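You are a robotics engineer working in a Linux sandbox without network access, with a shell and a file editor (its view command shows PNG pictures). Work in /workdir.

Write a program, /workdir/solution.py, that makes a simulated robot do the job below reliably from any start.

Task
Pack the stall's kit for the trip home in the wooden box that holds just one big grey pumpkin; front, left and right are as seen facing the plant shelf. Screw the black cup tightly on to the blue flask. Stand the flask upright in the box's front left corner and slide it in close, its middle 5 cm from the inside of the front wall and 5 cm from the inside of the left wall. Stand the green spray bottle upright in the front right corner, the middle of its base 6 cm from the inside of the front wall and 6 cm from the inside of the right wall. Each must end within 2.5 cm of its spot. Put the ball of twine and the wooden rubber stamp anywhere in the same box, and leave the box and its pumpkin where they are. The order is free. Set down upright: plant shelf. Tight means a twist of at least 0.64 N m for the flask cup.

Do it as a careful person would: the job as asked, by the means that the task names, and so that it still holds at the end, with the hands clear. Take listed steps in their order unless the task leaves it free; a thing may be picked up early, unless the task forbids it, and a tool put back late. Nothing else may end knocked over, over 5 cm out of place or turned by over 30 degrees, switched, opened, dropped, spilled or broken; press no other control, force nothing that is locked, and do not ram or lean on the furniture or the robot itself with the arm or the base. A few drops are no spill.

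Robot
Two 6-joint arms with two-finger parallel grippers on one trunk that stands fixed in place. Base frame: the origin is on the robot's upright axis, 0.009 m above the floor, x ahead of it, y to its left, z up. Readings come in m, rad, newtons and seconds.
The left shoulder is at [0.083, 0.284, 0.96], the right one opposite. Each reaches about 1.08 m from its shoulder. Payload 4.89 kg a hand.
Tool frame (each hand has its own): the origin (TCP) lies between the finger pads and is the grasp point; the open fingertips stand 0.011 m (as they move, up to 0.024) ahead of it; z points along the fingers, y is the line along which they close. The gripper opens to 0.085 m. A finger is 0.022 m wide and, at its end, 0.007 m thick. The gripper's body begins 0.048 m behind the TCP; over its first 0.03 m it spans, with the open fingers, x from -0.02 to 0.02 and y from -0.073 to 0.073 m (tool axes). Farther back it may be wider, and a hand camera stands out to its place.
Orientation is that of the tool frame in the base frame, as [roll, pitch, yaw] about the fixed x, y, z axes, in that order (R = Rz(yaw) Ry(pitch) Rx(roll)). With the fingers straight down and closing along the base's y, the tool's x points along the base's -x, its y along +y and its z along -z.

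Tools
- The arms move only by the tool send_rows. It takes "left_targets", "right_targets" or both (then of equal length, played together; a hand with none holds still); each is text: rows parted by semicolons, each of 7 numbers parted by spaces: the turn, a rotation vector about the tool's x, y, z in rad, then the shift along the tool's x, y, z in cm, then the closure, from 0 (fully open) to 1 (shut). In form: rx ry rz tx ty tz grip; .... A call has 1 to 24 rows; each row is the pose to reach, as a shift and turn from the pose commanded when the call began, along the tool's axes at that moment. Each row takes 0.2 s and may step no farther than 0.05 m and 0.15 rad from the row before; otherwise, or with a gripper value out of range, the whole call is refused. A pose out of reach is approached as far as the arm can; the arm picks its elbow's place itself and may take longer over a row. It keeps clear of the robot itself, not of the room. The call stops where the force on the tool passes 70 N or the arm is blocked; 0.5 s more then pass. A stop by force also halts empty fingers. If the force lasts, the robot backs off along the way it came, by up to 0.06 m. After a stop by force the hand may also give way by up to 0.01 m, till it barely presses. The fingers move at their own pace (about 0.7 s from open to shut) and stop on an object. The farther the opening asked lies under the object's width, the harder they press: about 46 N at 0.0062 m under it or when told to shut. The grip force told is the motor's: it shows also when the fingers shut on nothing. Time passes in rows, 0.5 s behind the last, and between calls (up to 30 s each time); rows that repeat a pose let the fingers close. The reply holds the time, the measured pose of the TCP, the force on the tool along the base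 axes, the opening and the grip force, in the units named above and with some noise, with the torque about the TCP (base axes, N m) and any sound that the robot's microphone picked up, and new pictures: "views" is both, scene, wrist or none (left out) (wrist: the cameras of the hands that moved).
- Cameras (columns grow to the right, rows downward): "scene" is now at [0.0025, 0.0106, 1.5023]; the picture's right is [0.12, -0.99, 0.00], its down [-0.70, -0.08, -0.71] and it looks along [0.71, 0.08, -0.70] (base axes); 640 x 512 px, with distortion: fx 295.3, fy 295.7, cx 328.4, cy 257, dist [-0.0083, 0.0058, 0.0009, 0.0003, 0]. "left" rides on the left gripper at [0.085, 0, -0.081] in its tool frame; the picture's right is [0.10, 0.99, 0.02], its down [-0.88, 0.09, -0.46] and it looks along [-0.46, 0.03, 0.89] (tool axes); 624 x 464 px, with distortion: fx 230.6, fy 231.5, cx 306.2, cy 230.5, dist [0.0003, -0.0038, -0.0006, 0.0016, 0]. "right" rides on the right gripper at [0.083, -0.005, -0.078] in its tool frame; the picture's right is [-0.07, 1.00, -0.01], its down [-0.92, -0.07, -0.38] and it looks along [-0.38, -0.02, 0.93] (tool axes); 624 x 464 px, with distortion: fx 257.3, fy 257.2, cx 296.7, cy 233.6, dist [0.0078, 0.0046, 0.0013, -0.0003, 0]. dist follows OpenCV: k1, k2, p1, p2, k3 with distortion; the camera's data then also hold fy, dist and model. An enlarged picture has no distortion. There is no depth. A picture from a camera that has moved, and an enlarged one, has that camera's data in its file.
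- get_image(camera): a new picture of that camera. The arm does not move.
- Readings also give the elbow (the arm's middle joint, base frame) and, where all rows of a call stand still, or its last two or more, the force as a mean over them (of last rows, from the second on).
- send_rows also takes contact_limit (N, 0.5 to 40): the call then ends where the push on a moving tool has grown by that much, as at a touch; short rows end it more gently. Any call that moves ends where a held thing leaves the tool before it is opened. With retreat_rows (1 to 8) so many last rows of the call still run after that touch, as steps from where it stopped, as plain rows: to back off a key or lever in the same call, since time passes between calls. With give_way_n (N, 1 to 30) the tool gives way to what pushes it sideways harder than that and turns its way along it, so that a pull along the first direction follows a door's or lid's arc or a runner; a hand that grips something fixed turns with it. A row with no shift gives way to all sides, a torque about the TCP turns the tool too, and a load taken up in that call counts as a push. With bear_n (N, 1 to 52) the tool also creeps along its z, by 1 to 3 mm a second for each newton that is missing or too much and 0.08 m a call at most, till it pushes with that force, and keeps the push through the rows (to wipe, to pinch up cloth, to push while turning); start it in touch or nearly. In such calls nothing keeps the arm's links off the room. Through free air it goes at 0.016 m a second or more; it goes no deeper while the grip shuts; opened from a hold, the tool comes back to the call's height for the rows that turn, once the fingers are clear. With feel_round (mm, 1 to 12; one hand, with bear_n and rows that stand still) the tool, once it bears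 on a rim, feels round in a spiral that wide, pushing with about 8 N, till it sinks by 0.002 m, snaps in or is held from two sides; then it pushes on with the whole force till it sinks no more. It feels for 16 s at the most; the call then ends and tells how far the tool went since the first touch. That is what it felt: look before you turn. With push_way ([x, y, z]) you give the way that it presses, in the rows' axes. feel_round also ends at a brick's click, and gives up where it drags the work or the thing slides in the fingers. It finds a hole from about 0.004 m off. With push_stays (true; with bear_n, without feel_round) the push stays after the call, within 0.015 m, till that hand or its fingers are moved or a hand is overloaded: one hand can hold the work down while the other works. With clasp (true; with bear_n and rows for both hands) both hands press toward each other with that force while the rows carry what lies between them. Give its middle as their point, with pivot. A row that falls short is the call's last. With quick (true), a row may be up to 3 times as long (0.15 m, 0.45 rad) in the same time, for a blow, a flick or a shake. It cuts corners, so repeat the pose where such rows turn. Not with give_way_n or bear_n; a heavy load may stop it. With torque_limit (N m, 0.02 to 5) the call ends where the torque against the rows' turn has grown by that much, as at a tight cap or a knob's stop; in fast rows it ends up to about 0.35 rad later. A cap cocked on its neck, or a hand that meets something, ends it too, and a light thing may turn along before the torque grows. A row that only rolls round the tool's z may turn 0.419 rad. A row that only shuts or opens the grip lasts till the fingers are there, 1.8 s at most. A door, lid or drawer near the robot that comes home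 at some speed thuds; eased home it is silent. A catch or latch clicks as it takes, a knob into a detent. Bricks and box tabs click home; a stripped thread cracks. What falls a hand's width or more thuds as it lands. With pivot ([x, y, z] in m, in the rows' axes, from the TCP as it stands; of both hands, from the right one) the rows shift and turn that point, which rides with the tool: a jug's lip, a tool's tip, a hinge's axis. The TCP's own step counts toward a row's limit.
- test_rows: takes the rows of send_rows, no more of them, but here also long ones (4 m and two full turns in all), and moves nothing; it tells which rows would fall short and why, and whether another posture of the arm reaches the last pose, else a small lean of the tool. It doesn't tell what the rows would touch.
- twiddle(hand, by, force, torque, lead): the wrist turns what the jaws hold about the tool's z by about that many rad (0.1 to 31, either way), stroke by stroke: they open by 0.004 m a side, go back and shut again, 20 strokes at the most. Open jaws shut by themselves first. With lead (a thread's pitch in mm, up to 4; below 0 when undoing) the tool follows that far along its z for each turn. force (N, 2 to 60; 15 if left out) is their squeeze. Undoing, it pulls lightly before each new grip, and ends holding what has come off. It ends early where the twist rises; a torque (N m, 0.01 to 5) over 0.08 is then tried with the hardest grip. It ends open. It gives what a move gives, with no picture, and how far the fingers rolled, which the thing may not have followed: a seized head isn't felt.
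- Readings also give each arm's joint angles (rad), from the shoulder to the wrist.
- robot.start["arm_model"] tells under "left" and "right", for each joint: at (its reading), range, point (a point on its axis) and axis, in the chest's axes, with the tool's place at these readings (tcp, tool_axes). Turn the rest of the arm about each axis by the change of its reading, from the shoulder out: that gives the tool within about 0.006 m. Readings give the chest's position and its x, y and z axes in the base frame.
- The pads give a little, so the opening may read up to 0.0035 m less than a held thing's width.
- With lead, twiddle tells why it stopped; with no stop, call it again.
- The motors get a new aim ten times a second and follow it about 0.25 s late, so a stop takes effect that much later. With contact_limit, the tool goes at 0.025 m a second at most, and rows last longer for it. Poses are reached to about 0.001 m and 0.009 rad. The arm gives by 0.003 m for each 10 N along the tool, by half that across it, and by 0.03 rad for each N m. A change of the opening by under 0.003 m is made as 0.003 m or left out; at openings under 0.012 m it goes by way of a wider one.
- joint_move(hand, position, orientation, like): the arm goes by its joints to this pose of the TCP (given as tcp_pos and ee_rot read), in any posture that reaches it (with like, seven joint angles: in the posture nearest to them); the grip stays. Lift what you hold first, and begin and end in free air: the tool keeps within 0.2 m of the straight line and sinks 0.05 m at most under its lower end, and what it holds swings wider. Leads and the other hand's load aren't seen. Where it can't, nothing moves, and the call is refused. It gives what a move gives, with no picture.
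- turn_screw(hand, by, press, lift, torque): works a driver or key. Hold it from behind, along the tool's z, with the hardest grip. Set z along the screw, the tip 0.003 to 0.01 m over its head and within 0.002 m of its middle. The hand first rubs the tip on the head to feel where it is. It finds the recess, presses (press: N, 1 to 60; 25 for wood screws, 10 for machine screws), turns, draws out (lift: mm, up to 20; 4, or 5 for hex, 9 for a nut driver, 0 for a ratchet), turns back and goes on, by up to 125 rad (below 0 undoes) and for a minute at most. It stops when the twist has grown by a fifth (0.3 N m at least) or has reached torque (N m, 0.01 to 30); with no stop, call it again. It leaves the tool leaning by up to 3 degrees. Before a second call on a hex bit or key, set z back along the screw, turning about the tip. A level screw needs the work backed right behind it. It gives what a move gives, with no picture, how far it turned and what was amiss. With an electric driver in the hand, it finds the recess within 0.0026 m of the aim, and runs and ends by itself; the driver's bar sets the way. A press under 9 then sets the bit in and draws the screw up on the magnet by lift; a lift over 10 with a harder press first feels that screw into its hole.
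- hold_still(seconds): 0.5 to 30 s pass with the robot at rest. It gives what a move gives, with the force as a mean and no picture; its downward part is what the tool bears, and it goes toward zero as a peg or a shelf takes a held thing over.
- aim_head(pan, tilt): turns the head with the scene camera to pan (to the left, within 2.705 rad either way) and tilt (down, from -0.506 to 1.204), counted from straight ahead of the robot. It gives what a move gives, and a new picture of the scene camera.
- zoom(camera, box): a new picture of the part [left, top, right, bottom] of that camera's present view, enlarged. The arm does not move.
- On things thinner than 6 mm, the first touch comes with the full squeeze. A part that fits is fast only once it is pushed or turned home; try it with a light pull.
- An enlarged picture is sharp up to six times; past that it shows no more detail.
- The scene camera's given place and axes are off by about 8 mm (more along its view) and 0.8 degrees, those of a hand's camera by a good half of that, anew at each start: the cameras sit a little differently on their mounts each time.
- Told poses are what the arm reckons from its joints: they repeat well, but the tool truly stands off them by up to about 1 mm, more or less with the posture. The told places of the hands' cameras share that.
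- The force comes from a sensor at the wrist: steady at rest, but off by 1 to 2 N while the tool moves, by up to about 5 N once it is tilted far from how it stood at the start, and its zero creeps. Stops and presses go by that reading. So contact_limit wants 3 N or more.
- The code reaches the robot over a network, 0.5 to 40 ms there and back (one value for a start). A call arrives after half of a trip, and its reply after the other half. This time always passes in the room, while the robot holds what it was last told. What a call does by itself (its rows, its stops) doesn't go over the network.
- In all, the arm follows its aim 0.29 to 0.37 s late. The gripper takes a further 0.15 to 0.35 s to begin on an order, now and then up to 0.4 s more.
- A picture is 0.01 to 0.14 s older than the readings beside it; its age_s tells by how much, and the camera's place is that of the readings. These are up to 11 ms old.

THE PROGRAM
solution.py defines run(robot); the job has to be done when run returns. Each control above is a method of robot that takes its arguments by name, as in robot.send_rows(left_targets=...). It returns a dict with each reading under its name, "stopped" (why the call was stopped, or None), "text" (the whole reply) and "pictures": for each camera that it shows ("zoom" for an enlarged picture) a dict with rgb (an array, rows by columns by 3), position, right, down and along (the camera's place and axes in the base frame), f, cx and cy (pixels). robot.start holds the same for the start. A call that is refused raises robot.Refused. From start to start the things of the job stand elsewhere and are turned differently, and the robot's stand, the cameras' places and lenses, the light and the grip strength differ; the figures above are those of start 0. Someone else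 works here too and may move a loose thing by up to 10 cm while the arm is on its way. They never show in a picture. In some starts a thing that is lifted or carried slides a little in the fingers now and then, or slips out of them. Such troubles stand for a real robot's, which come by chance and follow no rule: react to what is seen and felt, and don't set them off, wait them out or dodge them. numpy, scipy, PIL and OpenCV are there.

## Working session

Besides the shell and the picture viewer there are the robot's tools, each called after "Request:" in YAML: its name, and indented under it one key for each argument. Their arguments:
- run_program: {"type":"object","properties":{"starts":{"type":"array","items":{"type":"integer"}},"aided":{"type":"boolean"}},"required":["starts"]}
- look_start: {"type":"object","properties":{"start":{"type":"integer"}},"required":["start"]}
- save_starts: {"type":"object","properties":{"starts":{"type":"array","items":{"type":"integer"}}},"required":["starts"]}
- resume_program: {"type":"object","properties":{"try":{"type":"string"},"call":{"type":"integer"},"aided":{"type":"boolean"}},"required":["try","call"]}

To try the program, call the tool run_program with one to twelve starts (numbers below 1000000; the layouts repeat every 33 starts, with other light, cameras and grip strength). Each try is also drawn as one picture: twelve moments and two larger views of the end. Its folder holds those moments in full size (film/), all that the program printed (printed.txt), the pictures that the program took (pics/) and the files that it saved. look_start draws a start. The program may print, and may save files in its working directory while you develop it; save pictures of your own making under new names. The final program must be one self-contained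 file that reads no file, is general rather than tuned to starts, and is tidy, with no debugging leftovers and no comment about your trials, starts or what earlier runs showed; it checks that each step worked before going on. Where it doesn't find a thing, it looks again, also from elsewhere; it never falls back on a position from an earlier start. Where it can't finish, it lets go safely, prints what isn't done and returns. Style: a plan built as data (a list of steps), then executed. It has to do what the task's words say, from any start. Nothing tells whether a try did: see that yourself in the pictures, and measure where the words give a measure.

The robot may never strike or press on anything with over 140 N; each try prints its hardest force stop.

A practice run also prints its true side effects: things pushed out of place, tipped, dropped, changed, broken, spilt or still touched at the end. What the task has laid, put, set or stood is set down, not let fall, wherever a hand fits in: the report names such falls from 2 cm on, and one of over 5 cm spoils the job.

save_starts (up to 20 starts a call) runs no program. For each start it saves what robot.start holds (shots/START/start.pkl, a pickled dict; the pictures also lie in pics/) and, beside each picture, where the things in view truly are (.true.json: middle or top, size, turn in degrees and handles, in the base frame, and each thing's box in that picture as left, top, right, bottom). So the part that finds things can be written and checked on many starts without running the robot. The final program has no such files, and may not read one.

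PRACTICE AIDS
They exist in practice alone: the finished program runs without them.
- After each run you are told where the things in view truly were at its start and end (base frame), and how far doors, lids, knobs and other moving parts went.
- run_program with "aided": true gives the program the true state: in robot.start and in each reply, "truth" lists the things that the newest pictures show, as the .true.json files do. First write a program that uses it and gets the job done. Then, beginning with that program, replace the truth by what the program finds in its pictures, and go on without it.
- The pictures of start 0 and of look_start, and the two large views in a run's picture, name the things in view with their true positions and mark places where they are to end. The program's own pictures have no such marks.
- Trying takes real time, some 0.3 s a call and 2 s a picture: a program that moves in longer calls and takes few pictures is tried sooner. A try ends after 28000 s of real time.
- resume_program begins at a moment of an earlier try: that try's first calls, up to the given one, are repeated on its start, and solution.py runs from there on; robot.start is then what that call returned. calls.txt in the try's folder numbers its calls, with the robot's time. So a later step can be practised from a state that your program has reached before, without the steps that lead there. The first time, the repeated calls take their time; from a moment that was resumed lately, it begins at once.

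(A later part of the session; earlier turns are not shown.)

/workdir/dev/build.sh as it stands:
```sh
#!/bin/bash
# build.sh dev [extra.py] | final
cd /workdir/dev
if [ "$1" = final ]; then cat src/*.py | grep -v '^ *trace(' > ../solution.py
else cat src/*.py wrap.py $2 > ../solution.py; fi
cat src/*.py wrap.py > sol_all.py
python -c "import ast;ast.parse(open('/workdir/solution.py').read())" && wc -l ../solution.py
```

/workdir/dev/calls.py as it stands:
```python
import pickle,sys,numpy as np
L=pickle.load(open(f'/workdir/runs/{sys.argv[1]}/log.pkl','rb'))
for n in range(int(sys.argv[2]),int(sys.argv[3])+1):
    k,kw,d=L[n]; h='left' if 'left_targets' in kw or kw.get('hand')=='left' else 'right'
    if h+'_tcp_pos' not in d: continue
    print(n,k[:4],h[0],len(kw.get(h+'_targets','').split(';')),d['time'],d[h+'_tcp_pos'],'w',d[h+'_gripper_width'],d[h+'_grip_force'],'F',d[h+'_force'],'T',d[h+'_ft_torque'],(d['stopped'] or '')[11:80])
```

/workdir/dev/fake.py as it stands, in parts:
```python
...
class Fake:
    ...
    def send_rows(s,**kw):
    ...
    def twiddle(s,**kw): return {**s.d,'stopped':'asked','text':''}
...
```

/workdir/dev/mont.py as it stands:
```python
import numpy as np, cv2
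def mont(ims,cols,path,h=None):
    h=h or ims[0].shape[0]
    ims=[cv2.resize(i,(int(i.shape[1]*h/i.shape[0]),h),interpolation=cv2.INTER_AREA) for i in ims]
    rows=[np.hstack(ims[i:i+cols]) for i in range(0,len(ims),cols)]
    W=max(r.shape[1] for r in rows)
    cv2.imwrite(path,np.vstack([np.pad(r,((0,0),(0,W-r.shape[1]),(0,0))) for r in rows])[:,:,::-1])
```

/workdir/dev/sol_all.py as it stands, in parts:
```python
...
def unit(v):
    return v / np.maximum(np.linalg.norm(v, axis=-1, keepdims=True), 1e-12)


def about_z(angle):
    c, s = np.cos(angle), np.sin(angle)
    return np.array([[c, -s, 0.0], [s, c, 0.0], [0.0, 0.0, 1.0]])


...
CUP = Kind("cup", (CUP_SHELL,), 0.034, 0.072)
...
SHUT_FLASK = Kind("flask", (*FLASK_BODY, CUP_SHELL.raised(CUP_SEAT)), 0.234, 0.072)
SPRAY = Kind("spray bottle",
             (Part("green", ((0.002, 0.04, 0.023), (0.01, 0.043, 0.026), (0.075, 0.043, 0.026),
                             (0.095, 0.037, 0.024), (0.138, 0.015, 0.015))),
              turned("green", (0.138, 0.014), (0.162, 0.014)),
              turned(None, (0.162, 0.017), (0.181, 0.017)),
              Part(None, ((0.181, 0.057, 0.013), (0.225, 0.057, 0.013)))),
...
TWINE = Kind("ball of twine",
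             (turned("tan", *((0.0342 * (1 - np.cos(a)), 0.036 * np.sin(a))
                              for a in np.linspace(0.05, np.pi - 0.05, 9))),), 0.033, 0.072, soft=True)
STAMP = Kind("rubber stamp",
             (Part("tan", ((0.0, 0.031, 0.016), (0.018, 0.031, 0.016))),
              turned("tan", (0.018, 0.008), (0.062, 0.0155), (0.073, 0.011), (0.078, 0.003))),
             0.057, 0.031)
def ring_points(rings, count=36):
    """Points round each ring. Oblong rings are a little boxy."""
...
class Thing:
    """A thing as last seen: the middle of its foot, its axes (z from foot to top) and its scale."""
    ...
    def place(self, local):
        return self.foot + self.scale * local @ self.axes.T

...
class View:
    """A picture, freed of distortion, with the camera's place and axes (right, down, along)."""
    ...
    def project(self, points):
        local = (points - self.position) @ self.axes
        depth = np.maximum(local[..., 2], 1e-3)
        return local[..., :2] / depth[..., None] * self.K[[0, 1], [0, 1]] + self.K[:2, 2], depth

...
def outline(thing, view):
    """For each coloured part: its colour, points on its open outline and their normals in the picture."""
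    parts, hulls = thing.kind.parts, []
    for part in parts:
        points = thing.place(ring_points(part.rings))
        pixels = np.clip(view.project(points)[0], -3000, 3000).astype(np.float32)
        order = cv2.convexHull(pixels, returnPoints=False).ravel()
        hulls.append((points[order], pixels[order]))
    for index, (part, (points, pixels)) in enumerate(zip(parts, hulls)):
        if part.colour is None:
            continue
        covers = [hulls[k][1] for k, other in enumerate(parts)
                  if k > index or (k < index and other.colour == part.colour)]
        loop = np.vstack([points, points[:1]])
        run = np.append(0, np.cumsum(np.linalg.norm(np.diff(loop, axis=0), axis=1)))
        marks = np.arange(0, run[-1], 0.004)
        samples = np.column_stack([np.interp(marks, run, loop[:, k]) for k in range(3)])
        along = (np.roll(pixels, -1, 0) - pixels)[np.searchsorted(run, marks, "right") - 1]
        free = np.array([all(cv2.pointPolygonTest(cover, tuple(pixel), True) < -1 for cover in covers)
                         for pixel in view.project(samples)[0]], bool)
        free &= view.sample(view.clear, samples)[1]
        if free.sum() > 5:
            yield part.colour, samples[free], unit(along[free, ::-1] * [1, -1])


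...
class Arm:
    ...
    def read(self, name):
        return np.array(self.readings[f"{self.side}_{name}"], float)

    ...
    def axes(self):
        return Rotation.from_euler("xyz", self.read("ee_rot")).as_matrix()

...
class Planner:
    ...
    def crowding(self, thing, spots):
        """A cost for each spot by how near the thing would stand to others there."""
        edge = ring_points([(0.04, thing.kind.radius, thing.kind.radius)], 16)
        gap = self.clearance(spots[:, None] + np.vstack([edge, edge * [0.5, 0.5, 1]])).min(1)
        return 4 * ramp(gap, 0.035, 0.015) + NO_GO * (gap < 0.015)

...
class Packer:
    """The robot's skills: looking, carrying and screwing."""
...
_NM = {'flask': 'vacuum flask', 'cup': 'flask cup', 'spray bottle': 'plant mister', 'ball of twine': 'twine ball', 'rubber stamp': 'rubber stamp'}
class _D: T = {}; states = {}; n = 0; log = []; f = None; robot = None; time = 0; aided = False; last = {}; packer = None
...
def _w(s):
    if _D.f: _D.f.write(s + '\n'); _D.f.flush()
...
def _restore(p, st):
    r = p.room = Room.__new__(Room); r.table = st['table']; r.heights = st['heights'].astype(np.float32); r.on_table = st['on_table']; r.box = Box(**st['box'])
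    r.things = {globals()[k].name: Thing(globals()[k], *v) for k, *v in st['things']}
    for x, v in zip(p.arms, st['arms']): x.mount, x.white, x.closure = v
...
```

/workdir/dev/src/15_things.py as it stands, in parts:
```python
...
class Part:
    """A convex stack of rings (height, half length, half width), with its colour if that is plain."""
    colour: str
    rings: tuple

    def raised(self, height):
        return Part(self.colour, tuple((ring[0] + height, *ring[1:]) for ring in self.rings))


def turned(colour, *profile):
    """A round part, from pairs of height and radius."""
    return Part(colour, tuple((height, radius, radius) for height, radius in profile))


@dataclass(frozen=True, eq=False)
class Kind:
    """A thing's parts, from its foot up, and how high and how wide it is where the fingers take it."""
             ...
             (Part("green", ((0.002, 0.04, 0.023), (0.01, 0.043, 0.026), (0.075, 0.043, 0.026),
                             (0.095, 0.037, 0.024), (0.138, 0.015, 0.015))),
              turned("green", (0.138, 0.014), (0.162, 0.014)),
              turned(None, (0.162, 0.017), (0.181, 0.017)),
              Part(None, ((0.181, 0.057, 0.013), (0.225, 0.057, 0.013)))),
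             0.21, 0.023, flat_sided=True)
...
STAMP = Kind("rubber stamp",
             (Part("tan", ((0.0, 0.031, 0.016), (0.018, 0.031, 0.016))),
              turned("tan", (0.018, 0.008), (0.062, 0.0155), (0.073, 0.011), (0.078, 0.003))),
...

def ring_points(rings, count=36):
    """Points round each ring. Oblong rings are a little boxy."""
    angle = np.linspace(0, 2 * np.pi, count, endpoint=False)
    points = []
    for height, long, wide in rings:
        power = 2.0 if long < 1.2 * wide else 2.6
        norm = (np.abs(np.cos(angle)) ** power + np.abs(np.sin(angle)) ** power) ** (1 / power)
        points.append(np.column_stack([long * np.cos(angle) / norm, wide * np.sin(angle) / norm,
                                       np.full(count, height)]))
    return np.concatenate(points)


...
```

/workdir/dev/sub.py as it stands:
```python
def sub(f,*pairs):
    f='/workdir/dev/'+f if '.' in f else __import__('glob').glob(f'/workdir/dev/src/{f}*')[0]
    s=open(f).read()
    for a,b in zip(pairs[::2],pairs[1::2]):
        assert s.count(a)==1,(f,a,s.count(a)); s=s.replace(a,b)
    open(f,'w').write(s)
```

Request:
run_program:
  starts: [1,2,15,21,44,4]
  aided: true

```text
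start 1: the program ran to its end; ended at 545 s after 214 calls; force stops 0; side effects: none; picture: runs/009_start1/film.png
truly, at the start (base frame, m): flask cup middle [0.544, 0.258, 0.799], turned -93.0 degrees; vacuum flask middle [0.533, 0.147, 0.893], turned 30.0 degrees; left wooden box top [0.894, -0.275, 0.735], turned -93.0 degrees; plant mister middle [0.615, 0.546, 0.879], turned -93.0 degrees; twine ball middle [0.744, 0.223, 0.799], turned -126.0 degrees; left wooden box middle [0.897, -0.275, 0.793], turned -93.0 degrees; rubber stamp middle [0.691, 0.127, 0.805], turned -151.0 degrees; plant mister trigger middle [0.616, 0.577, 0.946], turned to -0.0 degrees (shut 0.0, open 20.0)
truly, at the end (base frame, m): flask cup middle [0.714, -0.161, 0.967], turned -102.0 degrees; vacuum flask middle [0.714, -0.161, 0.862], turned 20.0 degrees; plant mister middle [0.714, -0.36, 0.848], turned -90.0 degrees; twine ball middle [0.828, -0.273, 0.768], turned -128.0 degrees; left wooden box middle [0.897, -0.275, 0.793], turned -93.0 degrees; rubber stamp middle [0.912, -0.188, 0.774], turned -106.0 degrees; small pumpkin middle [0.666, -0.682, 0.842], turned 123.0 degrees; small pumpkin middle [0.67, -0.573, 0.834], turned -158.0 degrees
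truly, parts that move: plant mister trigger turns from 0 (shut) to 20 (open) degrees: -0 at the start, -0 to -0 on the way, -0 at the end; shop scale tare button slides from 0 (shut) to 2 (open) mm: -0 at the start, -0 to -0 on the way, -0 at the end

start 2: the program ran to its end; ended at 494 s after 200 calls; force stops 0; side effects: none; picture: runs/009_start2/film.png
truly, at the start (base frame, m): flask cup middle [0.535, 0.187, 0.794], turned -97.0 degrees; vacuum flask middle [0.645, 0.051, 0.887], turned -152.0 degrees; left wooden box top [0.846, -0.369, 0.73], turned -97.0 degrees; plant mister middle [0.646, 0.221, 0.873], turned -97.0 degrees; twine ball middle [0.757, 0.161, 0.797], turned 67.0 degrees; left wooden box middle [0.848, -0.369, 0.788], turned -97.0 degrees; rubber stamp middle [0.757, 0.063, 0.8], turned -112.0 degrees; plant mister trigger middle [0.649, 0.252, 0.941], turned to -0.0 degrees (shut 0.0, open 20.0)
truly, at the end (base frame, m): flask cup middle [0.673, -0.243, 0.962], turned -95.0 degrees; vacuum flask middle [0.673, -0.243, 0.856], turned -155.0 degrees; plant mister middle [0.66, -0.435, 0.842], turned -91.0 degrees; twine ball middle [0.764, -0.327, 0.766], turned 53.0 degrees; left wooden box middle [0.848, -0.369, 0.788], turned -97.0 degrees; rubber stamp middle [0.811, -0.425, 0.769], turned -112.0 degrees; small pumpkin middle [0.6, -0.656, 0.826], turned -160.0 degrees; small pumpkin middle [0.589, -0.759, 0.836], turned 119.0 degrees; plant mister trigger middle [0.66, -0.404, 0.91], turned to -0.0 degrees (shut 0.0, open 20.0); white acorn squash middle [0.665, -0.723, 0.852], turned -112.0 degrees; onion squash middle [0.704, -0.639, 0.851], turned -71.0 degrees
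truly, parts that move: plant mister trigger turns from 0 (shut) to 20 (open) degrees: -0 at the start, -0 to -0 on the way, -0 at the end; shop scale tare button slides from 0 (shut) to 2 (open) mm: -0 at the start, -0 to -0 on the way, -0 at the end

start 15: the program ran to its end; ended at 618 s after 250 calls; force stops 0; side effects: none; picture: runs/009_start15/film.png
truly, at the start (base frame, m): flask cup middle [0.526, 0.263, 0.798], turned -92.0 degrees; vacuum flask middle [0.497, 0.112, 0.891], turned -143.0 degrees; left wooden box top [0.889, -0.262, 0.734], turned -92.0 degrees; plant mister middle [0.583, 0.457, 0.877], turned -92.0 degrees; twine ball middle [0.746, 0.336, 0.801], turned -35.0 degrees; left wooden box middle [0.891, -0.261, 0.792], turned -92.0 degrees; rubber stamp middle [0.686, 0.094, 0.804], turned -130.0 degrees; plant mister trigger middle [0.584, 0.488, 0.945], turned to -0.0 degrees (shut 0.0, open 20.0)
truly, at the end (base frame, m): flask cup middle [0.705, -0.15, 0.966], turned -94.0 degrees; vacuum flask middle [0.705, -0.15, 0.86], turned -145.0 degrees; left wooden box top [0.889, -0.262, 0.734], turned -92.0 degrees; plant mister middle [0.712, -0.346, 0.846], turned -89.0 degrees; twine ball middle [0.802, -0.29, 0.771], turned -19.0 degrees; left wooden box middle [0.891, -0.261, 0.792], turned -92.0 degrees; rubber stamp middle [0.886, -0.201, 0.773], turned -130.0 degrees; small pumpkin middle [0.67, -0.674, 0.841], turned 124.0 degrees; small pumpkin middle [0.672, -0.565, 0.831], turned -133.0 degrees
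truly, parts that move: plant mister trigger turns from 0 (shut) to 20 (open) degrees: -0 at the start, -0 to -0 on the way, -0 at the end; shop scale tare button slides from 0 (shut) to 2 (open) mm: -0 at the start, -0 to -0 on the way, -0 at the end

start 21: the program ran to its end; ended at 674 s after 262 calls; force stops 0; side effects: none; picture: runs/009_start21/film.png
truly, at the start (base frame, m): flask cup middle [0.601, 0.284, 0.792], turned -91.0 degrees; vacuum flask middle [0.733, 0.233, 0.885], turned -17.0 degrees; left wooden box top [0.972, -0.234, 0.728], turned -91.0 degrees; plant mister middle [0.58, 0.401, 0.871], turned -91.0 degrees; twine ball middle [0.84, 0.386, 0.795], turned -105.0 degrees; left wooden box middle [0.974, -0.234, 0.786], turned -91.0 degrees; rubber stamp middle [0.823, 0.134, 0.798], turned -68.0 degrees; plant mister trigger middle [0.58, 0.432, 0.939], turned to -0.0 degrees (shut 0.0, open 20.0)
truly, at the end (base frame, m): flask cup middle [0.785, -0.129, 0.96], turned -94.0 degrees; vacuum flask middle [0.785, -0.129, 0.854], turned -20.0 degrees; left wooden box top [0.972, -0.234, 0.728], turned -91.0 degrees; plant mister middle [0.789, -0.325, 0.84], turned -90.0 degrees; twine ball middle [0.924, -0.264, 0.764], turned -101.0 degrees; left wooden box middle [0.974, -0.234, 0.786], turned -91.0 degrees; rubber stamp middle [0.964, -0.144, 0.767], turned -66.0 degrees
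truly, parts that move: plant mister trigger turns from 0 (shut) to 20 (open) degrees: -0 at the start, -0 to -0 on the way, -0 at the end; shop scale tare button slides from 0 (shut) to 2 (open) mm: -0 at the start, -0 to -0 on the way, -0 at the end

start 44: the program ran to its end; ended at 606 s after 243 calls; force stops 0; side effects: none; picture: runs/009_start44/film.png
truly, at the start (base frame, m): flask cup middle [0.517, 0.237, 0.803], turned -93.0 degrees; vacuum flask middle [0.472, 0.088, 0.896], turned 145.0 degrees; left wooden box top [0.867, -0.295, 0.739], turned -93.0 degrees; plant mister middle [0.578, 0.461, 0.882], turned -93.0 degrees; twine ball middle [0.703, 0.203, 0.805], turned -42.0 degrees; left wooden box middle [0.87, -0.295, 0.797], turned -93.0 degrees; rubber stamp middle [0.759, 0.069, 0.809], turned -79.0 degrees; plant mister trigger middle [0.579, 0.492, 0.95], turned to -0.0 degrees (shut 0.0, open 20.0)
truly, at the end (base frame, m): flask cup middle [0.687, -0.179, 0.971], turned -95.0 degrees; vacuum flask middle [0.687, -0.179, 0.865], turned 141.0 degrees; left wooden box top [0.867, -0.295, 0.739], turned -93.0 degrees; plant mister middle [0.687, -0.377, 0.851], turned -90.0 degrees; twine ball middle [0.82, -0.323, 0.772], turned 72.0 degrees; left wooden box middle [0.87, -0.295, 0.797], turned -93.0 degrees; rubber stamp middle [0.886, -0.235, 0.778], turned -78.0 degrees; small pumpkin middle [0.644, -0.591, 0.841], turned -146.0 degrees; small pumpkin middle [0.639, -0.703, 0.846], turned 123.0 degrees
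truly, parts that move: plant mister trigger turns from 0 (shut) to 20 (open) degrees: -0 at the start, -0 to -0 on the way, -0 at the end; shop scale tare button slides from 0 (shut) to 2 (open) mm: -0 at the start, -0 to -0 on the way, -0 at the end

start 4: the program ran to its end; ended at 592 s after 230 calls; force stops 0; side effects: none; picture: runs/009_start4/film.png
truly, at the start (base frame, m): flask cup middle [0.502, 0.293, 0.787], turned -84.0 degrees; vacuum flask middle [0.602, 0.258, 0.881], turned -82.0 degrees; left wooden box top [0.93, -0.179, 0.723], turned -84.0 degrees; plant mister middle [0.465, 0.463, 0.867], turned -84.0 degrees; twine ball middle [0.596, 0.425, 0.789], turned -64.0 degrees; left wooden box middle [0.932, -0.178, 0.781], turned -84.0 degrees; rubber stamp middle [0.505, 0.208, 0.793], turned -173.0 degrees; plant mister trigger middle [0.461, 0.493, 0.935], turned to -0.0 degrees (shut 0.0, open 20.0)
truly, at the end (base frame, m): flask cup middle [0.734, -0.092, 0.955], turned -149.0 degrees; vacuum flask middle [0.734, -0.092, 0.85], turned -148.0 degrees; plant mister middle [0.762, -0.288, 0.836], turned -75.0 degrees; twine ball middle [0.843, -0.187, 0.758], turned -64.0 degrees; left wooden box middle [0.932, -0.178, 0.781], turned -84.0 degrees; rubber stamp middle [0.892, -0.273, 0.762], turned -173.0 degrees
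truly, parts that move: plant mister trigger turns from 0 (shut) to 20 (open) degrees: -0 at the start, -0 to -0 on the way, -0 at the end; shop scale tare button slides from 0 (shut) to 2 (open) mm: -0 at the start, -0 to -0 on the way, -0 at the end
```

```bash
cd /workdir; cat > dev/summ.py <<'EOF'
import pickle,sys,glob,re,numpy as np
np.set_printoptions(precision=1,suppress=True,linewidth=200)
NM={'flask':'vacuum flask','cup':'flask cup','spray bottle':'plant mister','ball of twine':'twine ball','rubber stamp':'rubber stamp'}
for f in sorted(glob.glob(f'/workdir/runs/{sys.argv[1]}*')):
    L=pickle.load(open(f+'/log.pkl','rb')); T={}; TT=[]
    for k,kw,d in L:
        for t in d.get('truth') or []: T[t['name']+('_top' if 'top' in t else '')]=t
        TT.append(dict(T))
    o='== '+f.split('/')[-1]
    if T:
        b=T['left wooden box_top']; a=np.radians(b['yaw']+90); R=np.array([[np.cos(a),-np.sin(a)],[np.sin(a),np.cos(a)]])
        loc=lambda c:(np.array(c[:2])-b['top'][:2])@R+[.24,0]
        m=T['plant mister']; y=np.radians(m['yaw'])
        o+=f" flask {1e3*(loc(T['vacuum flask']['centre'])-[.05,.105])} spray {1e3*(loc(np.array(m['centre'][:2])+.0075*np.array([np.cos(y),np.sin(y)]))-[.06,-.095])}"
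    print(o); o='  '
    for l in open(f+'/dbg.txt'):
        m=re.match(r'\[(\d+) \d+s\] (\w+) (.*)',l)
        if not m:
            if l.startswith('   !!') or not l.startswith(('    cand','   TRUE','   flask','   vac','   twine','   rubber','   plant')): o+='\n   '+l.strip()[:200]
            continue
        n,k,r=int(m[1]),m[2],m[3]
        if k=='transfer': name=re.match(r'\w+ (.*) pick',r)[1]; side=r.split()[0]; o+=f" |{n} {side[0]}:{name.split()[-1]} c{r.split()[-1]} l{np.degrees(float(re.search(r'(\S+) *\] put',r)[1])):.0f}"; n0=None
        elif k=='hold' and n0 is None: n0=n
        elif k=='down':
            o+=f" dz{1e3*float(r.replace('[',' ').split()[3]):.0f}"
            if T:
                rel=lambda n:np.array(TT[n][NM[name]]['centre'])[2]-L[n][2][side+'_tcp_pos'][2]
                s=[1e3*(rel(n0)-rel(j)) for j in range(n0+1,n+1)]
                if max(np.abs(s))>2.5: o+=f" slid{np.round(s).astype(int)}"
                if TT[n][NM[name]]['tilt']>2: o+=f" tilt{TT[n][NM[name]]['tilt']}"
        elif k=='mishap': o+=f"\n   MISHAP[{n}] {r[:110]}\n  "
        elif k=='twiddle': o+=' tw'+re.search(r'rolled: (\S+)',r)[1]
        elif k=='twist': o+=' twist'+(re.search(r'row (\d+)',r) or [0,'-'])[1]+' g'+re.search(r'grip_force: (\d+)',r)[1]
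        elif k in('found','close') and r.strip()=='None': o+=f' NOT{k}[{n}]'
        elif k=='close' and T:
            e=np.array(re.search(r'err \[(.*)\]',r)[1].split(),float)
            if np.hypot(*e)>2.5: o+=f' err{e}'
        elif k in('hang','note'): o+=' '+r.strip()
    print(o)
EOF
python dev/summ.py 009
```

```text
== 009_start1 flask [ 4.3 -0.6] spray [ 5.1 -6.8]
   |54 l:cup c0.7 l0 dz4 tw6.126 twist6 g70 |102 r:flask c0.0 l0 dz1 |126 r:twine c1.7 l-15 dz4 |150 r:stamp c0.9 l15 dz1 |174 l:bottle c0.8 l0 dz0 |193 r:bottle c0.1 l0 err[-0.7  3. ] dz4 slid[0 4 4 3]
   END calls 214 time 545 cpu 37
== 009_start15 flask [2.2 0.5] spray [ 6.4 -2.6]
   |54 l:cup c0.4 l0 dz5 tw5.777 twist- g66 twist9 g67 |105 r:flask c0.0 l0 dz2 |129 l:twine c2.2 l-15 NOTclose[136]
   MISHAP[136] the ball of twine is not where it was
   |140 l:twine c2.3 l-15 dz4 tilt31 |159 r:twine c0.7 l0 dz4 tilt31 |185 r:stamp c1.0 l0 dz1 |209 l:bottle c0.6 l0 err[-0.4  4.4] dz0 |228 r:bottle c0.1 l0 dz2
   END calls 250 time 618 cpu 43
== 009_start2 flask [ 2.9 -1. ] spray [ 4.2 -0.6]
   |54 l:cup c0.4 l0 dz5 err[-3.6 -1.9] tw5.794 twist- g67 twist6 g68 |105 r:flask c0.0 l0 dz-0 |129 r:twine c3.4 l-15 dz3 NOTfound[148] |156 r:stamp c1.6 l0 dz0 tilt3 |179 r:bottle c0.4 l15 dz-1
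   END calls 200 time 494 cpu 35
== 009_start21 flask [ 1.2 -3.3] spray [-1.3 -6.7]
   |54 l:cup c3.3 l0 dz4 err[-2.9 -2.6] tw5.777 twist21 g76 |104 r:flask c1.1 l30 dz1 |130 l:twine c2.2 l0 dz4 |149 r:twine c1.1 l15 dz4 |174 l:stamp c0.5 l0 dz1 |194 r:stamp c1.4 l-30 dz0 |220 l:bottle c0.5 l0 err[-0.9  3.5] dz0 |241 r:bottle c0.1 l0 dz27 slid[26 26 26 26]
   MISHAP[255] what was carried did not come to rest where it should
  
   END calls 262 time 674 cpu 44
== 009_start4 flask [4.2 2. ] spray [ 2.7 -3.2]
   |54 l:cup c1.7 l0 dz5 err[-1.  -3.5] tw5.777 twist- g48 twist- g48 twist- g44 twist- g44 twist- g45 twist13 g44 |115 r:flask c0.3 l15 dz1 |140 r:twine c2.7 l-30 dz3 |165 r:stamp c1.1 l0 dz1 |189 l:bottle c0.5 l0 dz0 |208 r:bottle c0.1 l0 dz2
   END calls 230 time 592 cpu 38
== 009_start44 flask [4.2 1.4] spray [ 4.9 -3.8]
   |54 l:cup c0.5 l0 dz5 err[-1.7 -2. ] tw5.777 twist21 g32 |104 r:flask c0.0 l0 dz-1 |129 r:twine c1.0 l15
   MISHAP[138] the ball of twine is not in the right hand
   |144 r:twine c1.1 l0 dz4 tilt105 NOTfound[163] NOTfound[167] NOTfound[172] |180 r:stamp c1.3 l0 dz-1 |204 l:bottle c0.9 l0 dz34 slid[33 33 34]
   MISHAP[216] what was carried did not come to rest where it should
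   |222 r:bottle c0.1 l0 err[-0.4  2.5] dz1 slid[0 3 2 2]
   END calls 243 time 606 cpu 44
```

```bash
cd /workdir && for s in 4 2 15 44 1 21; do echo S$s; python - <<EOF
import pickle
L=pickle.load(open('runs/009_start$s/log.pkl','rb'))
for n,(k,kw,d) in enumerate(L):
    if k=='twiddle' or 'torque_limit' in kw:
        T={t['name']:t for t in L[n+1][2]['truth']}
        print(n,k[:4],d['left_ee_rot'][2],'Tl',d['left_ft_torque'][2],'Tr',d['right_ft_torque'][2],'F',d['left_force'],'cup-flask',(T['flask cup']['yaw']-T['vacuum flask']['yaw'])%360,'flask',T['vacuum flask']['yaw'],T['flask cup']['centre'][2],bool(d['stopped']))
T={t['name']:t for t in L[0][2]['truth']}; print('  start rel',(T['flask cup']['yaw']-T['vacuum flask']['yaw'])%360)
EOF
done; python dev/calls.py 009_start21 250 254; python dev/calls.py 009_start44 135 139;  python dev/calls.py 009_start44 211 215; grep TRUE runs/009_start44/dbg.txt | grep twine; grep TRUE runs/009_start15/dbg.txt | grep twine | head -4
```

```text
S4
91 twid -2.862 Tl 0.0 Tr 0.35 F [-0.3, 0.1, 0.1] cup-flask 16.0 flask -82.0 0.986 True
94 send -3.136 Tl 0.31 Tr 0.06 F [0.1, -0.1, -0.1] cup-flask 2.0 flask -83.0 0.986 False
96 send 2.883 Tl 1.14 Tr -0.75 F [-2.5, -2.9, 0.8] cup-flask 359.0 flask -95.0 0.986 False
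98 send 2.604 Tl 1.49 Tr -0.95 F [-1.1, -5.6, 2.2] cup-flask 358.0 flask -107.0 0.986 False
100 send 2.328 Tl 1.87 Tr -1.35 F [-2.0, -6.1, 0.2] cup-flask 359.0 flask -123.0 0.986 False
102 send 2.004 Tl 0.7 Tr -0.1 F [-1.3, -4.2, 0.1] cup-flask 358.0 flask -141.0 0.986 False
104 send 1.89 Tl 0.1 Tr 0.31 F [-1.0, -0.5, 0.1] cup-flask 359.0 flask -148.0 0.986 True
  start rel 358.0
S2
90 twid 3.065 Tl -0.01 Tr 0.22 F [0.0, -0.3, 0.5] cup-flask 75.0 flask -152.0 0.993 True
93 send 2.786 Tl 0.32 Tr -0.06 F [0.6, -1.1, 0.6] cup-flask 59.0 flask -153.0 0.993 False
95 send 2.758 Tl 0.05 Tr 0.07 F [0.1, -0.2, 0.7] cup-flask 60.0 flask -155.0 0.993 True
  start rel 55.0
S15
90 twid 3.117 Tl -0.02 Tr 0.05 F [0.3, -0.4, 0.1] cup-flask 69.0 flask -143.0 0.997 True
93 send 2.836 Tl 0.28 Tr -0.22 F [0.0, -1.2, 0.2] cup-flask 54.0 flask -144.0 0.997 False
95 send 2.77 Tl 0.1 Tr -0.02 F [-0.9, 0.2, -0.1] cup-flask 52.0 flask -146.0 0.997 True
  start rel 51.0
S44
91 twid 2.829 Tl -0.02 Tr -0.13 F [-0.9, 0.2, 0.0] cup-flask 135.0 flask 142.0 1.002 True
94 send 2.621 Tl 0.08 Tr -0.2 F [-0.6, 0.2, 0.1] cup-flask 124.0 flask 141.0 1.002 True
  start rel 122.0
S1
89 twid 2.742 Tl 0.0 Tr -0.48 F [0.4, -0.3, -0.5] cup-flask 237.0 flask 22.0 0.998 True
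92 send 2.712 Tl 0.08 Tr -0.51 F [-0.5, 0.1, -0.4] cup-flask 238.0 flask 20.0 0.998 True
  start rel 237.0
S21
90 twid -3.058 Tl 0.01 Tr 0.28 F [-0.2, 0.8, 0.5] cup-flask 297.0 flask -18.0 0.991 True
93 send 3.014 Tl 0.08 Tr 0.15 F [-0.8, 0.7, 0.3] cup-flask 286.0 flask -19.0 0.991 True
  start rel 286.0
250 send r 2 643.5 [0.5746, 0.1994, 0.9698] w 0.0239 79.9 F [-0.1, -0.2, 0.9] T [0.0, -0.08, 0.03] 
251 send r 5 645.3 [0.5748, 0.1994, 1.0191] w 0.0239 79.8 F [-0.2, 0.0, -4.8] T [0.03, -0.02, 0.01] 
252 send r 22 650.4 [0.7912, -0.3285, 1.103] w 0.0239 79.3 F [0.0, 0.2, -5.0] T [-0.01, 0.0, 0.02] 
253 send r 18 656.7 [0.791, -0.329, 0.9652] w 0.0239 79.8 F [0.3, 0.1, -0.3] T [0.01, 0.01, 0.03] 
254 send r 24 657.9 [0.7911, -0.3291, 0.9652] w 0.0239 79.7 F [-0.9, -0.3, -1.2] T [0.01, 0.04, 0.03] row 3 (right hand): the force on the tool changed by as much as was a
135 send r 2 343.0 [0.6829, 0.1919, 0.8876] w 0.0853 0.1 F [-0.2, 0.6, -0.6] T [-0.1, -0.05, -0.01] 
136 send r 18 347.3 [0.7032, 0.2037, 0.8049] w 0.0853 0.0 F [-0.1, 0.1, -0.5] T [-0.03, -0.03, 0.02] 
137 send r 2 349.1 [0.7031, 0.2036, 0.8078] w 0.0573 9.9 F [-1.4, -1.2, 4.3] T [-0.08, -0.02, -0.01] 
138 send r 4 350.6 [0.7025, 0.2035, 0.852] w 0.0539 0.4 F [-0.3, 0.5, -1.2] T [-0.05, -0.07, -0.02] 
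139 send r 2 352.1 [0.7025, 0.2035, 0.852] w 0.0853 0.0 F [-0.2, 0.5, -1.2] T [-0.05, -0.05, -0.02] 
211 send l 18 526.8 [0.5778, 0.4531, 0.9812] w 0.0592 0.1 F [-0.4, -0.7, 0.7] T [0.13, -0.05, 0.01] 
212 send l 2 529.3 [0.5778, 0.4531, 0.9812] w 0.0239 32.7 F [-0.2, -0.5, 0.6] T [0.1, -0.07, 0.02] 
213 send l 5 531.0 [0.5768, 0.4529, 1.0305] w 0.0239 33.2 F [-0.8, 0.0, -5.7] T [0.02, -0.1, 0.0] 
214 send l 14 534.5 [0.6241, 0.1249, 1.0296] w 0.0239 32.9 F [-0.2, 0.4, -5.5] T [-0.03, 0.0, 0.0] 
215 send l 3 536.1 [0.6247, 0.1253, 1.0154] w 0.0239 33.3 F [-0.6, 0.1, -4.0] T [0.06, -0.02, 0.0] row 3 (left hand): the force on the tool changed by as much as was as
   TRUE twine ball [0.704, 0.204, 0.805] -> [0.681, 0.16, 0.806] tilt 98 yaw -47.0
   TRUE twine ball [0.681, 0.16, 0.806] -> [0.699, 0.085, 0.803] tilt 105 yaw 72.0
   TRUE twine ball [0.699, 0.085, 0.803] -> [0.699, 0.085, 0.843] tilt 104 yaw 72.0
   TRUE twine ball [0.699, 0.085, 0.843] -> [0.818, -0.323, 0.933] tilt 104 yaw 72.0
   TRUE twine ball [0.818, -0.323, 0.933] -> [0.82, -0.322, 0.793] tilt 105 yaw 72.0
   TRUE twine ball [0.82, -0.322, 0.793] -> [0.82, -0.323, 0.772] tilt 105 yaw 72.0
   TRUE twine ball [0.746, 0.336, 0.801] -> [0.732, 0.346, 0.802] tilt 4 yaw -33.0
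   TRUE twine ball [0.732, 0.346, 0.802] -> [0.686, 0.383, 0.802] tilt 31 yaw -27.0
   TRUE twine ball [0.686, 0.383, 0.802] -> [0.685, 0.382, 0.845] tilt 31 yaw -27.0
   TRUE twine ball [0.685, 0.382, 0.845] -> [0.549, 0.274, 0.848] tilt 32 yaw -24.0
```

```bash
cd /workdir/dev && cat > x1.py <<'EOF'
def _experiment(robot):
    st=dict(robot.start); _w(str(list(st)))
    for k in range(8):
        d=robot.send_rows(right_targets='0 0 0 0 0 -0.6 1')
        _w(f"{d['time']} {d['right_tcp_pos']} {d['right_gripper_width']} {d['right_force']} {_D.T['plant mister']['foot_top_z']} {d['stopped']}")
EOF
./build.sh dev x1.py
```

```text
1496 ../solution.py
```

Request:
resume_program:
  try: "009_start21"
  call: 250
  aided: true

```text
start 21: the program ran to its end; ended at 651 s after 8 calls; force stops 0; side effects: mister is still touched; picture: runs/010_start21/film.png
truly, at the start (base frame, m): flask cup middle [0.601, 0.284, 0.792], turned -91.0 degrees; vacuum flask middle [0.733, 0.233, 0.885], turned -17.0 degrees; left wooden box top [0.972, -0.234, 0.728], turned -91.0 degrees; plant mister middle [0.58, 0.401, 0.871], turned -91.0 degrees; twine ball middle [0.84, 0.386, 0.795], turned -105.0 degrees; left wooden box middle [0.974, -0.234, 0.786], turned -91.0 degrees; rubber stamp middle [0.823, 0.134, 0.798], turned -68.0 degrees; plant mister trigger middle [0.58, 0.432, 0.939], turned to -0.0 degrees (shut 0.0, open 20.0)
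truly, at the end (base frame, m): flask cup middle [0.785, -0.129, 0.96], turned -94.0 degrees; vacuum flask middle [0.785, -0.129, 0.854], turned -20.0 degrees; left wooden box top [0.972, -0.234, 0.728], turned -91.0 degrees; plant mister middle [0.575, 0.205, 0.905], turned -92.0 degrees; twine ball middle [0.924, -0.264, 0.764], turned -101.0 degrees; left wooden box middle [0.974, -0.234, 0.786], turned -91.0 degrees; rubber stamp middle [0.964, -0.144, 0.767], turned -66.0 degrees; plant mister trigger middle [0.576, 0.236, 0.973], turned to -0.0 degrees (shut 0.0, open 20.0); acorn squash middle [0.918, 0.257, 0.808], turned -180.0 degrees; onion squash middle [0.945, 0.132, 0.817], turned -174.0 degrees
truly, parts that move: plant mister trigger turns from 0 (shut) to 20 (open) degrees: -0 at the start, -0 to -0 on the way, -0 at the end; shop scale tare button slides from 0 (shut) to 2 (open) mm: -0 at the start, -0 to -0 on the way, -0 at the end
```

```bash
cd /workdir && d=$(ls -d runs/010*); echo $d; grep -v TRUE $d/dbg.txt | cut -c1-600
```

```text
runs/010_start21
['stopped', 'text', 'time', 'left_tcp_pos', 'left_ee_rot', 'left_force', 'left_mean force', 'left_ft_torque', 'left_gripper_width', 'left_grip_force', 'left_joint angles', 'left_elbow', 'right_tcp_pos', 'right_ee_rot', 'right_force', 'right_mean force', 'right_ft_torque', 'right_gripper_width', 'right_grip_force', 'right_joint angles', 'right_elbow', "right joints allow a turn about the tool's z of", 'chest position', 'chest axes', 'head pan, tilt', 'truth', 'pictures', 'arm_model']
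644.5 [0.575, 0.1994, 0.9739] 0.0239 [-0.4, 0.3, -4.9] [0.763, 0.988] None
645.4 [0.5753, 0.1995, 0.9835] 0.0239 [0.2, 0.4, 2.4] [0.759, 0.984] None
646.3 [0.5746, 0.1996, 0.9874] 0.0239 [0.0, 0.1, -5.1] [0.763, 0.988] None
647.3 [0.5744, 0.1995, 0.9933] 0.0239 [0.0, 0.0, -5.7] [0.769, 0.993] None
648.2 [0.5749, 0.1995, 1.0002] 0.0239 [-0.1, 0.1, -5.2] [0.775, 1.0] None
649.1 [0.5746, 0.1997, 1.0052] 0.0239 [0.2, 0.3, -4.8] [0.781, 1.006] None
650.0 [0.5749, 0.1996, 1.012] 0.0239 [0.6, 0.1, -5.1] [0.787, 1.012] None
651.0 [0.575, 0.1997, 1.0175] 0.0239 [0.1, 0.1, -5.1] [0.793, 1.018] None
END calls 8 time 651 cpu 0
```

```bash
cd /workdir/dev
cat > rl.py <<'EOF'
# run loader
import sys,pickle,glob,re,os,time
sys.path.insert(0,'/workdir/dev')
open('/workdir/dev/sol_all.py','w').write(''.join(open(f).read() for f in sorted(glob.glob('/workdir/dev/src/*.py'))+['/workdir/dev/wrap.py']))
import sol_all
from sol_all import *
from sol_all import _D,_NM,_restore,_fmt
from mont import mont
class Run:
    def __init__(s,name):
        s.name=name.split('/')[-1]; s.dir=f'/workdir/runs/{s.name}'; s.L=pickle.load(open(s.dir+'/log.pkl','rb')); s.S=pickle.load(open(s.dir+'/states.pkl','rb'))
        files={c:sorted(glob.glob(f'{s.dir}/pics/*_{c}.png'),key=lambda f:int(f.split('/')[-1].split('_')[0])) for c in('left','right','scene')}; s.F={}; s.TT=[]; T={}
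        for n,(k,kw,d) in enumerate(s.L):
            for c in d['pictures']: s.F[n,c]=files[c].pop(0)
            for t in d.get('truth') or []: T[t['name']+('_top' if 'top' in t else '')]=t
            s.TT.append(dict(T))
        s.ev=[(int(m[1]),m[2],m[3]) for l in open(s.dir+'/dbg.txt') if (m:=re.match(r'\[(\d+) \d+s\] (\w+) (.*)',l))]
    def side(s,n): return [c for c in s.L[n][2]['pictures'] if c!='scene'][0]
    def rgb(s,n,c=None): return cv2.imread(s.F[n,c or s.side(n)])[:,:,::-1].copy()
    def packer(s,n):
        class R: start=s.L[0][2]
        p=Packer(R); _restore(p,s.S[max([k for k in s.S if k<=n] or [min(s.S)])]); p.left.readings.update(s.L[n][2]); return p
    def cal(s,c): return s.S[min(s.S)]['arms'][c=='right']
    def view(s,n):
        c=s.side(n); d=s.L[n][2]
        return View({**d['pictures'][c],'rgb':s.rgb(n)},s.cal(c)[0],np.array(d[c+'_tcp_pos']),Rotation.from_euler('xyz',d[c+'_ee_rot']).as_matrix(),d[c+'_gripper_width'])
    def true(s,n,kind):
        t=s.TT[n][_NM[kind.name]]; y=np.radians(t['yaw']); c=np.array([*t['centre'][:2],t['foot_top_z'][0]])+(.0075*about_z(y)[:,0] if kind is SPRAY else 0)
        sc=t['size'][0]/.072 if kind is TWINE else 1
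        if kind is TWINE: c[2]=t['centre'][2]-.0342*sc
        return Thing(kind,c,about_z(y),sc)
    def looks(s):
        for n,k,r in s.ev:
            if k=='look': name=re.match(r'(.*) (left|right) ',r)[1]
            if k=='transfer': name=re.match(r'\w+ (.*) pick',r)[1]
            if k in('found','close'): yield n,k,name
    def grips(s):
        for i,(n,k,r) in enumerate(s.ev):
            if k=='transfer' and s.ev[i+2][1]=='hold': yield s.ev[i+2][0],re.match(r'\w+ (.*) pick',r)[1]
def runs(*pats): return [Run(f) for p in pats for f in sorted(glob.glob(f'/workdir/runs/{p}*')) if os.path.exists(f+'/states.pkl')]
KIND={k.name:k for k in(CUP,SHUT_FLASK,SPRAY,TWINE,STAMP)}
def draw(im,v,t,col=(255,0,0)):
    for p in t.kind.parts: cv2.polylines(im,[cv2.convexHull(np.clip(v.project(t.place(ring_points(p.rings)))[0],-3000,3000).round().astype(np.int32))],True,col)
    return im
EOF
python - <<'EOF'
from rl import *
r=Run('009_start21'); ims=[]
G=list(r.grips()); print(G)
for n,name in [G[k] for k in (0,1,3,5,6,7)]:
    for j in (n,n+1): v=r.view(j); ims.append(draw(v.rgb.copy(),v,r.true(j,KIND[name]))[100:,130:490])
mont(ims,6,'a.jpg',270)
EOF
```

```text
[(62, 'cup'), (113, 'flask'), (138, 'ball of twine'), (159, 'ball of twine'), (183, 'rubber stamp'), (204, 'rubber stamp'), (230, 'spray bottle'), (250, 'spray bottle')]
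```

View /workdir/dev/a.jpg

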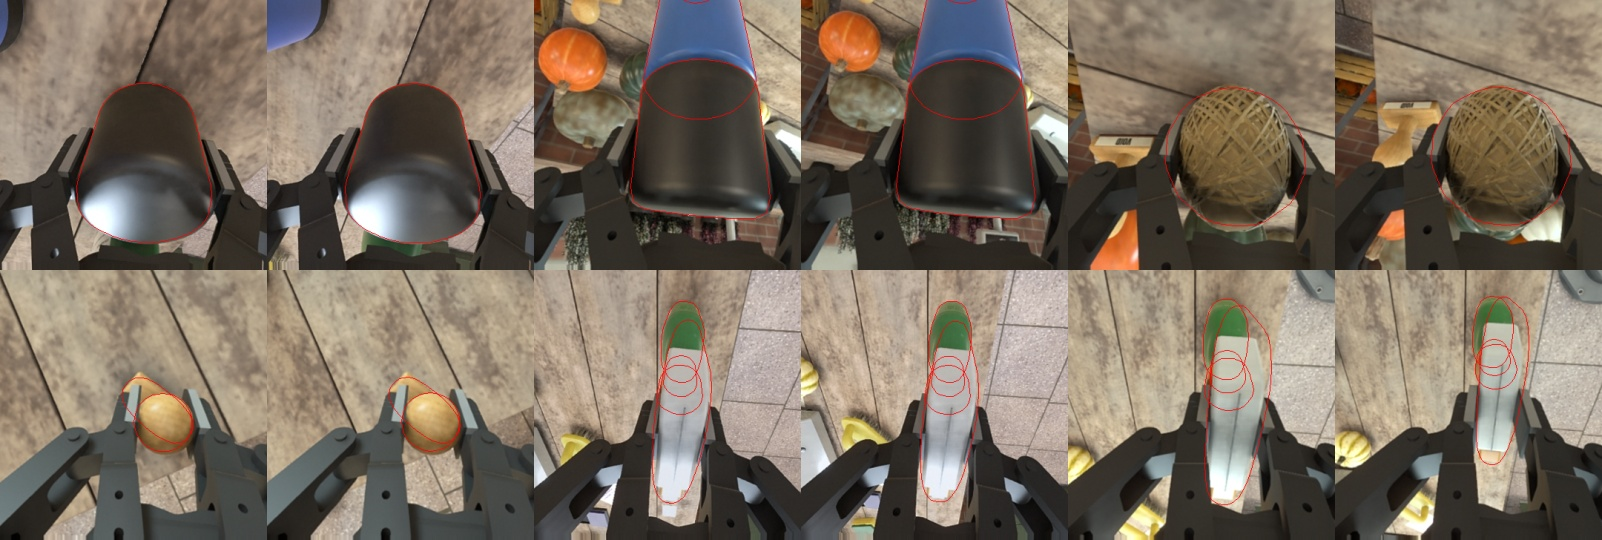

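```bash
cd /workdir/dev && python - <<'EOF'
from sub import sub
sub('15','''    """A convex stack of rings (height, half length, half width), with its colour if that is plain."""
    colour: str
    rings: tuple
''','''    """A convex stack of rings (height, half length, half width), with its colour if that is plain.

    The rings are ellipses at a power of 2 and grow boxier above it.
    """
    colour: str
    rings: tuple
    power: float = 2.0
''','''        return Part(self.colour, tuple((ring[0] + height, *ring[1:]) for ring in self.rings))
''','''        return replace(self, rings=tuple((ring[0] + height, *ring[1:]) for ring in self.rings))

    def points(self, count=40, spacing=1.0):
        """Points round each ring, and round more rings put in between at that spacing."""
        known = np.array(self.rings).T
        heights = np.union1d(known[0], np.arange(known[0, 0], known[0, -1], spacing))[:, None]
        long, wide = (np.interp(heights, known[0], size) for size in known[1:])
        angle = np.linspace(0, 2 * np.pi, count, endpoint=False)
        x, y = [np.cos(angle), np.sin(angle)] / np.linalg.norm([np.cos(angle), np.sin(angle)], self.power, 0)
        return np.stack(np.broadcast_arrays(long * x, wide * y, heights), -1).reshape(-1, 3)
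''','''(0.138, 0.015, 0.015))),''','''(0.138, 0.015, 0.015)), 2.6),''',
'''              Part(None, ((0.181, 0.057, 0.013), (0.225, 0.057, 0.013)))),''','''              Part(None, ((0.203, 0.057, 0.007), (0.219, 0.057, 0.007)), 8),
              Part("white", ((0.192, 0.043, 0.0118), (0.213, 0.043, 0.0118), (0.225, 0.032, 0.0118)), 12)),''',
'''(0.018, 0.031, 0.016))),''','''(0.018, 0.031, 0.016)), 12),''')
s=open('src/15_things.py').read()
a=s.index('def ring_points'); b=s.index('@dataclass(frozen=True, eq=False)\nclass Thing')
s=s[:a]+s[b:]
a=s.index('        points = []\n        for part in self.kind.parts')
s=s[:a]+'        return self.place(np.concatenate([part.points(int(0.24 / spacing), spacing) for part in self.kind.parts]))\n'
open('src/15_things.py','w').write(s)
sub('50','ring_points(part.rings)','part.points()')
sub('70','ring_points([(0.04, thing.kind.radius, thing.kind.radius)], 16)','turned(None, (0.04, thing.kind.radius)).points(16)')
sub('rl.py','ring_points(p.rings)','p.points()')
EOF
python - <<'EOF'
from rl import *
ims=[]
for kind,cnt in ((SPRAY,4),(STAMP,4)):
  C=[]
  for r in runs('009'):
    best=[]
    for (n,c) in r.F:
        if c=='scene' or n==0 or _NM[kind.name] not in r.TT[n]: continue
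        t=r.true(n,kind); p=r.L[n][2]['pictures'][c]; d=t.middle-p['position']; D=np.linalg.norm(d)
        if unit(d)@p['along']>.75 and unit(d)@p['down']<.25: best.append((abs(unit(d)@t.axes[:,1])**2/D,n,r))
    C.append(max(best,key=lambda x:x[0]))
  for sc,n,r in sorted(C,key=lambda x:-x[0])[:cnt]:
    v=r.view(n); t=r.true(n,kind); H=kind.height
    # orthographic-like resample on the thing's middle plane
    zz,xx=np.meshgrid(np.linspace(H*1.1,-H*.1,450),np.linspace(-H*.6*(.5 if kind is SPRAY else .8),H*.6*(.5 if kind is SPRAY else .8),225 if kind is SPRAY else 360),indexing='ij')
    g=v.project(t.place(np.stack([xx,0*xx,zz],-1)))[0].astype(np.float32)
    v.K[:2]*=4; v.K[:2,2]+=1.5; big=draw(cv2.resize(v.rgb,None,fx=4,fy=4,interpolation=cv2.INTER_CUBIC),v,t)
    ims.append(cv2.remap(big,g*4+1.5,None,cv2.INTER_LINEAR))
mont(ims[:6],6,'a.jpg')
EOF
```

```text
Traceback (most recent call last):
  File "<stdin>", line 8, in <module>
NameError: name '_NM' is not defined
```

View /workdir/dev/a.jpg

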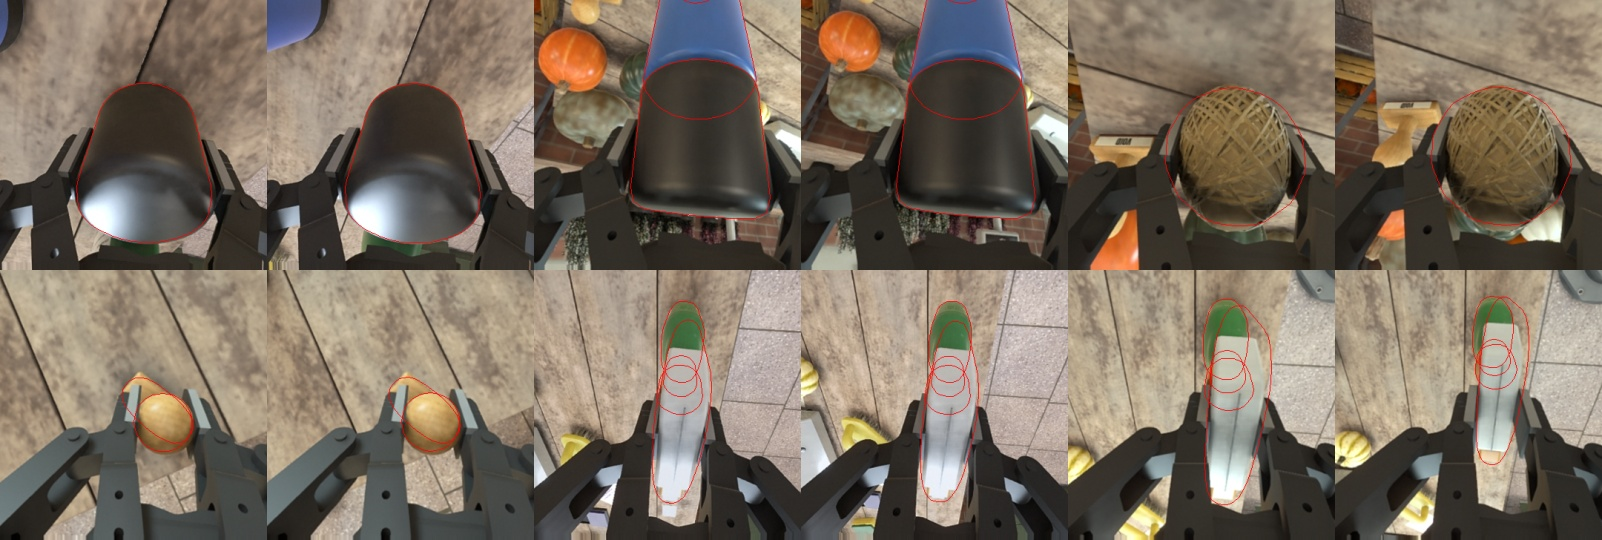

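```bash
cd /workdir/dev && echo 'NM=_NM; fmt=_fmt; D=_D' >> rl.py && python - <<'EOF'
from rl import *
ims=[]
for kind,cnt in ((SPRAY,4),(STAMP,4)):
  C=[]
  for r in runs('009'):
    best=[]
    for (n,c) in r.F:
        if c=='scene' or n==0 or NM[kind.name] not in r.TT[n]: continue
        t=r.true(n,kind); p=r.L[n][2]['pictures'][c]; d=t.middle-p['position']; D=np.linalg.norm(d)
        if unit(d)@p['along']>.75 and unit(d)@p['down']<.25: best.append((abs(unit(d)@t.axes[:,1])**2/D,n,r))
    C.append(max(best,key=lambda x:x[0]))
  for sc,n,r in sorted(C,key=lambda x:-x[0])[:cnt]:
    v=r.view(n); t=r.true(n,kind); H=kind.height
    zz,xx=np.meshgrid(np.linspace(H*1.1,-H*.1,450),np.linspace(-H*.6*(.5 if kind is SPRAY else .8),H*.6*(.5 if kind is SPRAY else .8),225 if kind is SPRAY else 360),indexing='ij')
    g=v.project(t.place(np.stack([xx,0*xx,zz],-1)))[0].astype(np.float32)
    v.K[:2]*=4; v.K[:2,2]+=1.5; big=draw(cv2.resize(v.rgb,None,fx=4,fy=4,interpolation=cv2.INTER_CUBIC),v,t)
    ims.append(cv2.remap(big,g*4+1.5,None,cv2.INTER_LINEAR))
mont(ims[:6],6,'a.jpg')
EOF
```

```text
(no output)
```

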